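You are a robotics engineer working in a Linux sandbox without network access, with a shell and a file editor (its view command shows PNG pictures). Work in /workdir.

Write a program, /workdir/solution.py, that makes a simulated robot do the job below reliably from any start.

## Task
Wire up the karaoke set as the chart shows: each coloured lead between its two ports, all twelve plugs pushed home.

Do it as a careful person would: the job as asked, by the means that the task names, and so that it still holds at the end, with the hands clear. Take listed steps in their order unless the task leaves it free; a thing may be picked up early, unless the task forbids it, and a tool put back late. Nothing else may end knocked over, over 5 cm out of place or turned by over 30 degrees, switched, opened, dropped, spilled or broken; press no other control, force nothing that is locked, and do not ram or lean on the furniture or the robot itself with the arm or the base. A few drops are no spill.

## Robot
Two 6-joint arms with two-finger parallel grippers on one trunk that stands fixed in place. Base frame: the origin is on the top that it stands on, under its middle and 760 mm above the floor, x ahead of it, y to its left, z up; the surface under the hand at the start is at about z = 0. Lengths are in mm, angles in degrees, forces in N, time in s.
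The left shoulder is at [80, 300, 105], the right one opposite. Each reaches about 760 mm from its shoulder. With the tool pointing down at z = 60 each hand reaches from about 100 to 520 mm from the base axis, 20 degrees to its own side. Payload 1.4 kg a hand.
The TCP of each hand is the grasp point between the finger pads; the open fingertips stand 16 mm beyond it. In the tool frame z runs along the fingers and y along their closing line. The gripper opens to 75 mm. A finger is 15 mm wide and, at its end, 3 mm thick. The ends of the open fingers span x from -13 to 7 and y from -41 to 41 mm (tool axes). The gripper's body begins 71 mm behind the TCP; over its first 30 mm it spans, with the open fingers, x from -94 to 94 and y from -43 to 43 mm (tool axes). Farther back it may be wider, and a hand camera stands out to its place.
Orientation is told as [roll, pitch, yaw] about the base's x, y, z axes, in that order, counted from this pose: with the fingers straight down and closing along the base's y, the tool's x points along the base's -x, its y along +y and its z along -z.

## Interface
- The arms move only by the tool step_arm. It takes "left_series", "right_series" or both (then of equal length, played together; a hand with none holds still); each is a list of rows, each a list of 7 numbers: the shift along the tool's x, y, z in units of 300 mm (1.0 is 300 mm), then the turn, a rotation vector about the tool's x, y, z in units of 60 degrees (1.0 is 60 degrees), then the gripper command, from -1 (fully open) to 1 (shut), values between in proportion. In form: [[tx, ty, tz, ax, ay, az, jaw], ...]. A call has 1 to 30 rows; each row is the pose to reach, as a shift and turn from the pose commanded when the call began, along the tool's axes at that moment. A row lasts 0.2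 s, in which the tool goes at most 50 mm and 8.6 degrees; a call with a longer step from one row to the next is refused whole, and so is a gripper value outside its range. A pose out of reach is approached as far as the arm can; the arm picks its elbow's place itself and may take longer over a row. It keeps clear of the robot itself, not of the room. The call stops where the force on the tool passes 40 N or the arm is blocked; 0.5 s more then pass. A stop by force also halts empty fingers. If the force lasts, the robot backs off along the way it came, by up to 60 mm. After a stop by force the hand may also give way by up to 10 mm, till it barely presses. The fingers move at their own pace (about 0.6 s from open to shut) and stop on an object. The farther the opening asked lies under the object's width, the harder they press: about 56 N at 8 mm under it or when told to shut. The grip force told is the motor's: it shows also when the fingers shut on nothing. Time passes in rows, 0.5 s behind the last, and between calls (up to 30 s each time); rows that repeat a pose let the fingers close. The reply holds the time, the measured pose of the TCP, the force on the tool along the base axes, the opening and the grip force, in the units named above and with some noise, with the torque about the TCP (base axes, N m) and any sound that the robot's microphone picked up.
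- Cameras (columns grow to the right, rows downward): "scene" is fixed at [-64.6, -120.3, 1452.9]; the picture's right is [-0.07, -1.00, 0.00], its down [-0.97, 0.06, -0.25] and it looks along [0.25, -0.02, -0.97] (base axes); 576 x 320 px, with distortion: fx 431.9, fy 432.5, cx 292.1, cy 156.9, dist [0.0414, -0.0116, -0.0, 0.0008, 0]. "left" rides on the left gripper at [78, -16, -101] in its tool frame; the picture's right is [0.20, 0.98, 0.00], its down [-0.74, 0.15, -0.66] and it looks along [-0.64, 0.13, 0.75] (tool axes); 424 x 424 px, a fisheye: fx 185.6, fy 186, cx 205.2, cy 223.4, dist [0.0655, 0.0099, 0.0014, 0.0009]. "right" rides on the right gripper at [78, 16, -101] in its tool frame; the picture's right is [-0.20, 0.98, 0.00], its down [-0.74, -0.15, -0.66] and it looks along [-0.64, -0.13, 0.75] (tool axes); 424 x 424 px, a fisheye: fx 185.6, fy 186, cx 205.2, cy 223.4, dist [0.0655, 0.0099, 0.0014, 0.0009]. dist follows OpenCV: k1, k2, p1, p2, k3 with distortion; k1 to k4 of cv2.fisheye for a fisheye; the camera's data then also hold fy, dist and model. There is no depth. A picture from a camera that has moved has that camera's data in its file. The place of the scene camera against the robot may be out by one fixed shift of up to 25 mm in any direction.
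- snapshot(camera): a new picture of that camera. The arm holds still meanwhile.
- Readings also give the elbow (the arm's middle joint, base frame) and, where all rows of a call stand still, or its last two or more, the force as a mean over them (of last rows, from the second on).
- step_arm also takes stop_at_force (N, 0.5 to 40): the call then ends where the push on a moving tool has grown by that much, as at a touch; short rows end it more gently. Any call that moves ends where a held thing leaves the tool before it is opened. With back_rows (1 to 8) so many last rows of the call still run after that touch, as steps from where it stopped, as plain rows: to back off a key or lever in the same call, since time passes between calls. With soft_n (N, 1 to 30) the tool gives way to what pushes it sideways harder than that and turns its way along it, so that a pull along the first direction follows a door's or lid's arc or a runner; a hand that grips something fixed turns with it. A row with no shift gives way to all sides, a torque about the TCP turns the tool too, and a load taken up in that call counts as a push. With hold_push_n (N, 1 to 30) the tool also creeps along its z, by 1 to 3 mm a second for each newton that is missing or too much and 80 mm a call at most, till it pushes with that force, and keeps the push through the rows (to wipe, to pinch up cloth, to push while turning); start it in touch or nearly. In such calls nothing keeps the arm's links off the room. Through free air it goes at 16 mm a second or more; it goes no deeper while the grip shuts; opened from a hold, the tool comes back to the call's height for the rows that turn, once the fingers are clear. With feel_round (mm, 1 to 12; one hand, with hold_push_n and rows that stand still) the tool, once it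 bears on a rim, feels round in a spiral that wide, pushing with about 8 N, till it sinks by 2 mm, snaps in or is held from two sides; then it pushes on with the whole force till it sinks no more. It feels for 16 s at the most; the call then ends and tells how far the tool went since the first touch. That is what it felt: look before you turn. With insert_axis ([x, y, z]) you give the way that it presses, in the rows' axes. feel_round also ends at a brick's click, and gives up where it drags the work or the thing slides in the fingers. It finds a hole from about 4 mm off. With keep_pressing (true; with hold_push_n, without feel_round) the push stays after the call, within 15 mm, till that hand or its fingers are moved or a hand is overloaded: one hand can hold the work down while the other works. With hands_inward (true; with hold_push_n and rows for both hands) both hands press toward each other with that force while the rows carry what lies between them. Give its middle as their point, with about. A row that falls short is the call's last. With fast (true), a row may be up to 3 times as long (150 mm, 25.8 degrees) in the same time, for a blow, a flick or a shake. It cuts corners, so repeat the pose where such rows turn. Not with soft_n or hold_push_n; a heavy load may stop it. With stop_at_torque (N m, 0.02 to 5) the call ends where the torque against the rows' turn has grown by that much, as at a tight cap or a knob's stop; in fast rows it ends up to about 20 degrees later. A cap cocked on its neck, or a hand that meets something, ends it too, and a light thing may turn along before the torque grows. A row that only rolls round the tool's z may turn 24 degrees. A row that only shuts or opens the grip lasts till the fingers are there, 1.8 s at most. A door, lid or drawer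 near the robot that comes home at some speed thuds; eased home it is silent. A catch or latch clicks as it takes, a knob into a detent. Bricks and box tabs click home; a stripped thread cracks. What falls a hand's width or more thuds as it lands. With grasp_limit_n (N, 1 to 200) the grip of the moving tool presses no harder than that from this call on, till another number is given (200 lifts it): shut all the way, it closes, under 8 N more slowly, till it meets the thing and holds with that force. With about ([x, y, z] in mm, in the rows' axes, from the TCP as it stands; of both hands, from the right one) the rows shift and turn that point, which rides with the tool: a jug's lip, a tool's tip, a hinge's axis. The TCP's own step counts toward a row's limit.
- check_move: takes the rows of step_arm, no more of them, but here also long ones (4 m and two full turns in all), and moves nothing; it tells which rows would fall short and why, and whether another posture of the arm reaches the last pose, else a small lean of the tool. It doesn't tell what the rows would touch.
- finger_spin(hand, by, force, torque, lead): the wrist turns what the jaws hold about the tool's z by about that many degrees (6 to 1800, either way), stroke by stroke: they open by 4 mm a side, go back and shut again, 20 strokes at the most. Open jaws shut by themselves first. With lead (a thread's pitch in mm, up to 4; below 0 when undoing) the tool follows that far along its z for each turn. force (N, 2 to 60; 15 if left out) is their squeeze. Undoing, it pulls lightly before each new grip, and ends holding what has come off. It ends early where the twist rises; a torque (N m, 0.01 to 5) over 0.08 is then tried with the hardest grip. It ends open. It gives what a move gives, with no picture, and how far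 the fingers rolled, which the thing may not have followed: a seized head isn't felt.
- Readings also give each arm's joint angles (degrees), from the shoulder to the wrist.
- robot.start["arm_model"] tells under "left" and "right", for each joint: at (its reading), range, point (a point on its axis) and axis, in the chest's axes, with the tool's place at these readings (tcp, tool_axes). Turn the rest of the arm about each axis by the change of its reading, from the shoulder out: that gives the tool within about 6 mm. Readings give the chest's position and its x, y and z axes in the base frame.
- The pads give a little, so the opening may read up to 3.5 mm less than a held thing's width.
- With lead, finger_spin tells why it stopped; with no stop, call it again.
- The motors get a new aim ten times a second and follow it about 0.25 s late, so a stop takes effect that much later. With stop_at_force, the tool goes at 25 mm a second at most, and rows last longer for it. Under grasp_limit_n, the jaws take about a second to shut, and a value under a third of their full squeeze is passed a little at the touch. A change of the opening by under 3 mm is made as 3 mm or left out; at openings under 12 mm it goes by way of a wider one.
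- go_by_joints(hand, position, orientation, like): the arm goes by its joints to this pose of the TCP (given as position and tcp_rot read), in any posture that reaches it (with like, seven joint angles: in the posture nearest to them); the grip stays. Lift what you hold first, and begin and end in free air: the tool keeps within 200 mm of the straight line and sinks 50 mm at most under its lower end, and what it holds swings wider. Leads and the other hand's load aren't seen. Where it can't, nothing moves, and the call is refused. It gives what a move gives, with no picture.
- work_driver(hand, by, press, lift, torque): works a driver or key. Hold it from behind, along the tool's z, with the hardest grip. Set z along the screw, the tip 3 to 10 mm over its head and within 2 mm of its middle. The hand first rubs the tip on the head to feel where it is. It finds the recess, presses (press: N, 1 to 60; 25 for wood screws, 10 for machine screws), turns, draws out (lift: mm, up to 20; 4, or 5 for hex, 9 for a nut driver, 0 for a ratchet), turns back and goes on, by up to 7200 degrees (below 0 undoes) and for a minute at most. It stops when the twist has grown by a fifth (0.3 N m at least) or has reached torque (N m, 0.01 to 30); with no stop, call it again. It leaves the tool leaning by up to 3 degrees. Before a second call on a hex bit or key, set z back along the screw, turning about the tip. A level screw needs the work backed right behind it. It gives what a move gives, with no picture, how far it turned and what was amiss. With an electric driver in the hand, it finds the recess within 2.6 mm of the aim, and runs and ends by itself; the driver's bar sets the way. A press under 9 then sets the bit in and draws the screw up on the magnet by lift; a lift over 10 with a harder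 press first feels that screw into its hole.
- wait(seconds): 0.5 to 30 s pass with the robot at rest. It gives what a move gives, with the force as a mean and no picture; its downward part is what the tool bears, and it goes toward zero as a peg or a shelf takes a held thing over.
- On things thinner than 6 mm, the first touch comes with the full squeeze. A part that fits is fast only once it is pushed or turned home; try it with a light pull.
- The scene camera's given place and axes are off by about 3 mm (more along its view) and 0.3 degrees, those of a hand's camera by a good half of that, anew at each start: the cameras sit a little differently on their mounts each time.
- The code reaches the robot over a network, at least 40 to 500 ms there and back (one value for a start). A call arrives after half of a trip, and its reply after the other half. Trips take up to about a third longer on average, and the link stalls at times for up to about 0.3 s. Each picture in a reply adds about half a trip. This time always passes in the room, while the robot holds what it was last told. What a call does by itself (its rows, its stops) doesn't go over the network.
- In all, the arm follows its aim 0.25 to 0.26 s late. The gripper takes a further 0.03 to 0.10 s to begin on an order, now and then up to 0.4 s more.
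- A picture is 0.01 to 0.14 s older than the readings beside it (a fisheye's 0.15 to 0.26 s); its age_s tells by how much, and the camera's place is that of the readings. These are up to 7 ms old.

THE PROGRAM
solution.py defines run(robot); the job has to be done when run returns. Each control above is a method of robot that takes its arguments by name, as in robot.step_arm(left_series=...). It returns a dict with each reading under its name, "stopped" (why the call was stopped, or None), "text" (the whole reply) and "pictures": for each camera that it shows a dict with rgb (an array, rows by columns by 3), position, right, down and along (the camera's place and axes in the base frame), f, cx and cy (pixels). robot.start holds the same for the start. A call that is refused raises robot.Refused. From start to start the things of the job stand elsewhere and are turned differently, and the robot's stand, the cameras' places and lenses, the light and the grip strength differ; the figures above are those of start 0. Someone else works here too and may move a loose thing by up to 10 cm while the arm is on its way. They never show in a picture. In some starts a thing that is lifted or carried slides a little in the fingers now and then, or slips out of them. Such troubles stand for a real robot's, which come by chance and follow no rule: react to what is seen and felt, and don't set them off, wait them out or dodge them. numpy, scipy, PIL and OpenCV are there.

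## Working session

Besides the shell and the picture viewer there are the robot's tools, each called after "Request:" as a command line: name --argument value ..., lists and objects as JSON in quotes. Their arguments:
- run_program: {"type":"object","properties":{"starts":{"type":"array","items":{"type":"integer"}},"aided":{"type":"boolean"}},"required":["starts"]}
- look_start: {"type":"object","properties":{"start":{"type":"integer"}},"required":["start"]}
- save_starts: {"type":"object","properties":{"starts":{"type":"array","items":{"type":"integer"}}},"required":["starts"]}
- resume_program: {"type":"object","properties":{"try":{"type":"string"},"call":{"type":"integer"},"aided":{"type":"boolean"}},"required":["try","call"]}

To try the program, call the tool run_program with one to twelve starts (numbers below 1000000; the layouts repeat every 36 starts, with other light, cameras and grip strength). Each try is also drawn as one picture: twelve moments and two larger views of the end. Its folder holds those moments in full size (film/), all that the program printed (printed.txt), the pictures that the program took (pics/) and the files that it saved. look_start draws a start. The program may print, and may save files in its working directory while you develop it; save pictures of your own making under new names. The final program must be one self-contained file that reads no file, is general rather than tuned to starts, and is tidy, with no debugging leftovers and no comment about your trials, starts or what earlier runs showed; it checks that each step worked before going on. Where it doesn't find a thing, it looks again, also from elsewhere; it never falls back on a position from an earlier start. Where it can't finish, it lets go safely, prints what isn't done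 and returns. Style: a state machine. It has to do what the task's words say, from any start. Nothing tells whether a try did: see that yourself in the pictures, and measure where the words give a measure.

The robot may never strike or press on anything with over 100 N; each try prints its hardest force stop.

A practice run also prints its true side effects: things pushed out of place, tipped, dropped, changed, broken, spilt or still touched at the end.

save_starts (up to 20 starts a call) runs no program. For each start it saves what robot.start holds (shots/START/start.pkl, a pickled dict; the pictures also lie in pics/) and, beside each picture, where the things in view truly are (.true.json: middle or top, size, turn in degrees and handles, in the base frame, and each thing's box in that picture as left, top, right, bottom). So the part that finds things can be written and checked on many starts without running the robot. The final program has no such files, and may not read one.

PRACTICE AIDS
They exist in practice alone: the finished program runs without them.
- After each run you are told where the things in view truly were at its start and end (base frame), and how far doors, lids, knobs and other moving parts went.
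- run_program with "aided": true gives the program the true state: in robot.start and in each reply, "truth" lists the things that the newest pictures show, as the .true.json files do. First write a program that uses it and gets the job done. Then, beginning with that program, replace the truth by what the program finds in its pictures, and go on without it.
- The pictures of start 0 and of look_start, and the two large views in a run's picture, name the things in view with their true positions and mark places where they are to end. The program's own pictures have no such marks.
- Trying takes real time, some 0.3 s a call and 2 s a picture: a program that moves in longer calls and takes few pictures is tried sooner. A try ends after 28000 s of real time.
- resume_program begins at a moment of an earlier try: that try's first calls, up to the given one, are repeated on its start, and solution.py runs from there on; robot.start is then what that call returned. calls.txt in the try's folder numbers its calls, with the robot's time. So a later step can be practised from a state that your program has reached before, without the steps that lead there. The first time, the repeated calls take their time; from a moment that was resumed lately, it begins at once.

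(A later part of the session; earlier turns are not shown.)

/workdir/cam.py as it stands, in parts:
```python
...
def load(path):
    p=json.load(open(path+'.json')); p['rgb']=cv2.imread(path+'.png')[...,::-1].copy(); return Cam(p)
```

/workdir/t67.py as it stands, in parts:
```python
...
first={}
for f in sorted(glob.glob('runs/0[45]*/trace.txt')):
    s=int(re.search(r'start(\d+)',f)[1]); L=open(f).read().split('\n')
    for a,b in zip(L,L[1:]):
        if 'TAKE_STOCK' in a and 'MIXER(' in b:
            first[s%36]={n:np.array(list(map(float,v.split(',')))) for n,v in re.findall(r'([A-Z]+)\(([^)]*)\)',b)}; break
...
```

```bash
cd /workdir; sed -i "s#runs/0\[45\]\*/trace.txt#runs/0[345]*/trace.txt#" t67.py; python t67.py; grep -h "MUSIC(" runs/039_start65/trace.txt | cut -c1-170; python - <<'E'
import json,glob
for f in sorted(glob.glob('/workdir/shots/29/**/*.true.json',recursive=True)):
    t=json.load(open(f)); print(f,len(t)); print(str(t)[:600])
E
```

```text
68  32  MICS 1 mm -0 deg  MUSIC 1 mm 0 deg  MIXER 2  LEFT 3  | mixer row off line 0.0
69  33  MICS 1 mm 1 deg  MUSIC 1 mm 0 deg  MIXER 0  LEFT 5  | mixer row off line 0.4
71  35  MICS 14 mm 3 deg  MUSIC 4 mm 0 deg  MIXER 4  LEFT 5  | mixer row off line 0.4
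302207  23  MICS 2 mm -1 deg  MUSIC 41 mm 19 deg  MIXER 1  LEFT 4  | mixer row off line 0.0
310789 1 no survey of this layout; mixer row off line 0.0
134182 10 no survey of this layout; mixer row off line 0.0
296522 26 no survey of this layout; mixer row off line 0.4
664573  13  MICS 2 mm -0 deg  MUSIC 2 mm -1 deg  MIXER 0  LEFT 2  | mixer row off line 0.0
363748  4  MICS 1 mm 0 deg  MUSIC 19 mm 8 deg  MIXER 0  LEFT 8  | mixer row off line 0.0
403589 29 no survey of this layout; mixer row off line 0.0
712625  5  MICS 5 mm 1 deg  MUSIC 3 mm -1 deg  MIXER 5  LEFT 4  | mixer row off line 0.0
686232 0 no survey of this layout; mixer row off line 0.4
  34 LEFT(438,238,0.4) MICS(420,82,1.4) MIXER(353,-143,-0.2) MUSIC(526,-274,-11.5) RIGHT(463,-519,-12.5) 
  54 LEFT(438,238,0.4) MICS(420,82,1.4) MIXER(353,-143,-0.2) MUSIC(538,-290,-2.5) RIGHT(463,-519,-12.5) 
  74 LEFT(438,238,0.4) MICS(420,82,1.4) MIXER(353,-143,-0.2) MUSIC(553,-304,6.0) RIGHT(463,-519,-12.5) 
  78 LEFT(438,238,0.4) MICS(420,82,1.4) MIXER(353,-143,-0.2) MUSIC(557,-303,7.8) RIGHT(463,-519,-12.5) 
  98 LEFT(438,238,0.4) MICS(420,82,1.4) MIXER(353,-143,-0.2) MUSIC(563,-310,9.9) RIGHT(463,-519,-12.5) 
 102 LEFT(438,238,0.4) MICS(420,82,1.4) MIXER(353,-143,-0.2) MUSIC(564,-308,12.4) RIGHT(463,-519,-12.5) 
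 106 LEFT(438,238,0.4) MICS(420,82,1.4) MIXER(353,-143,-0.2) MUSIC(564,-309,12.2) RIGHT(463,-519,-12.5) 
 817 LEFT(439,240,-0.7) MICS(420,79,2.1) MIXER(352,-142,-0.2) MUSIC(564,-310,12.2) RIGHT(463,-522,-12.0) 
/workdir/shots/29/pics/000_left.true.json 2
{'time_s': 0.0, 'things': [{'name': 'blue lead', 'centre': [142.0, 117.0, 3.0], 'corners': [[126.0, -96.0, 2.0], [195.0, -108.0, 7.0], [228.0, 331.0, 7.0], [153.0, 327.0, 2.0]], 'top_z': 7.0, 'box': [313, 5, 356, 47]}, {'name': 'blue plug', 'centre': [228.0, -111.0, 8.0], 'size': [15.0, 15.0, 72.0], 'yaw': -94.0, 'tilt': 90, 'foot_top_z': [0.0, 15.0]}, {'name': 'blue plug', 'centre': [262.0, 328.0, 8.0], 'size': [15.0, 15.0, 72.0], 'yaw': -94.0, 'tilt': 90, 'foot_top_z': [0.0, 15.0], 'box': [286, 27, 352, 105]}, {'name': 'yellow lead', 'centre': [185.0, 108.0, 3.0], 'corners': [[186.0, 277.0, 
/workdir/shots/29/pics/000_right.true.json 2
{'time_s': 0.0, 'things': [{'name': 'blue lead', 'centre': [142.0, 117.0, 3.0], 'corners': [[126.0, -96.0, 2.0], [195.0, -108.0, 7.0], [228.0, 331.0, 7.0], [153.0, 327.0, 2.0]], 'top_z': 7.0}, {'name': 'blue plug', 'centre': [228.0, -111.0, 8.0], 'size': [15.0, 15.0, 72.0], 'yaw': -94.0, 'tilt': 90, 'foot_top_z': [0.0, 15.0]}, {'name': 'blue plug', 'centre': [262.0, 328.0, 8.0], 'size': [15.0, 15.0, 72.0], 'yaw': -94.0, 'tilt': 90, 'foot_top_z': [0.0, 15.0]}, {'name': 'yellow lead', 'centre': [185.0, 108.0, 3.0], 'corners': [[186.0, 277.0, 2.0], [187.0, -64.0, 2.0], [237.0, -70.0, 7.0], [241.0
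/workdir/shots/29/pics/000_scene.true.json 2
{'time_s': 0.0, 'things': [{'name': 'blue lead', 'centre': [142.0, 117.0, 3.0], 'corners': [[126.0, -96.0, 2.0], [195.0, -108.0, 7.0], [228.0, 331.0, 7.0], [153.0, 327.0, 2.0]], 'top_z': 7.0, 'box': [145, 189, 287, 226]}, {'name': 'blue plug', 'centre': [228.0, -111.0, 8.0], 'size': [15.0, 15.0, 72.0], 'yaw': -94.0, 'tilt': 90, 'foot_top_z': [0.0, 15.0], 'box': [285, 178, 290, 200]}, {'name': 'blue plug', 'centre': [262.0, 328.0, 8.0], 'size': [15.0, 15.0, 72.0], 'yaw': -94.0, 'tilt': 90, 'foot_top_z': [0.0, 15.0], 'box': [147, 168, 154, 190]}, {'name': 'yellow lead', 'centre': [185.0, 108.0, 
```

```bash
cd /workdir; sed -i "s#if 'TAKE_STOCK' in a and 'MIXER(' in b:#if 'MUSIC(' in b and 'MIXER(' in b:#" t67.py; python t67.py
```

```text
68  32  MICS 1 mm -0 deg  MUSIC 1 mm 0 deg  MIXER 2  LEFT 3  | mixer row off line 0.0
69  33  MICS 1 mm 1 deg  MUSIC 1 mm 0 deg  MIXER 0  LEFT 5  | mixer row off line 0.4
71  35  MICS 14 mm 3 deg  MUSIC 4 mm 0 deg  MIXER 4  LEFT 5  | mixer row off line 0.4
302207  23  MICS 2 mm -1 deg  MUSIC 41 mm 19 deg  MIXER 1  LEFT 4  | mixer row off line 0.0
310789  1  MICS 4 mm 0 deg  MUSIC 22 mm 10 deg  MIXER 3  LEFT 6  | mixer row off line 0.0
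134182  10  MICS 3 mm -1 deg  MUSIC 43 mm 22 deg  MIXER 4  LEFT 2  | mixer row off line 0.0
296522  26  MICS 3 mm -0 deg  MUSIC 13 mm 8 deg  MIXER 2  LEFT 4  | mixer row off line 0.4
664573  13  MICS 2 mm -0 deg  MUSIC 2 mm -1 deg  MIXER 0  LEFT 2  | mixer row off line 0.0
363748  4  MICS 1 mm 0 deg  MUSIC 19 mm 8 deg  MIXER 0  LEFT 8  | mixer row off line 0.0
403589  29  MICS 4 mm -0 deg  MUSIC 45 mm 25 deg  MIXER 0  LEFT 1  | mixer row off line 0.0
712625  5  MICS 5 mm 1 deg  MUSIC 3 mm -1 deg  MIXER 5  LEFT 4  | mixer row off line 0.0
686232  0  MICS 1 mm 0 deg  MUSIC 2 mm -0 deg  MIXER 0  LEFT 1  | mixer row off line 0.4
```

```bash
cd /workdir; cmp solution.py runs/056_start686232/solution.py && echo "same file as in the last twelve tries"; grep -nE "print\(|truth|pickle|open\(|TODO|debug" solution.py; python -c "import solution; print(solution.run)"
```

```text
same file as in the last twelve tries
1259:                print(f"While at '{state.__name__}': {trouble}")
1558:                print(f"While laying a plug down: {trouble}")
1565:                print(f"Not done: {socket} is {'not plugged in' if socket.gap is None else 'not pushed home'}.")
1567:            print("Not done: no lead is plugged in.")
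<function run at 0x7f2b05a439c0>
```

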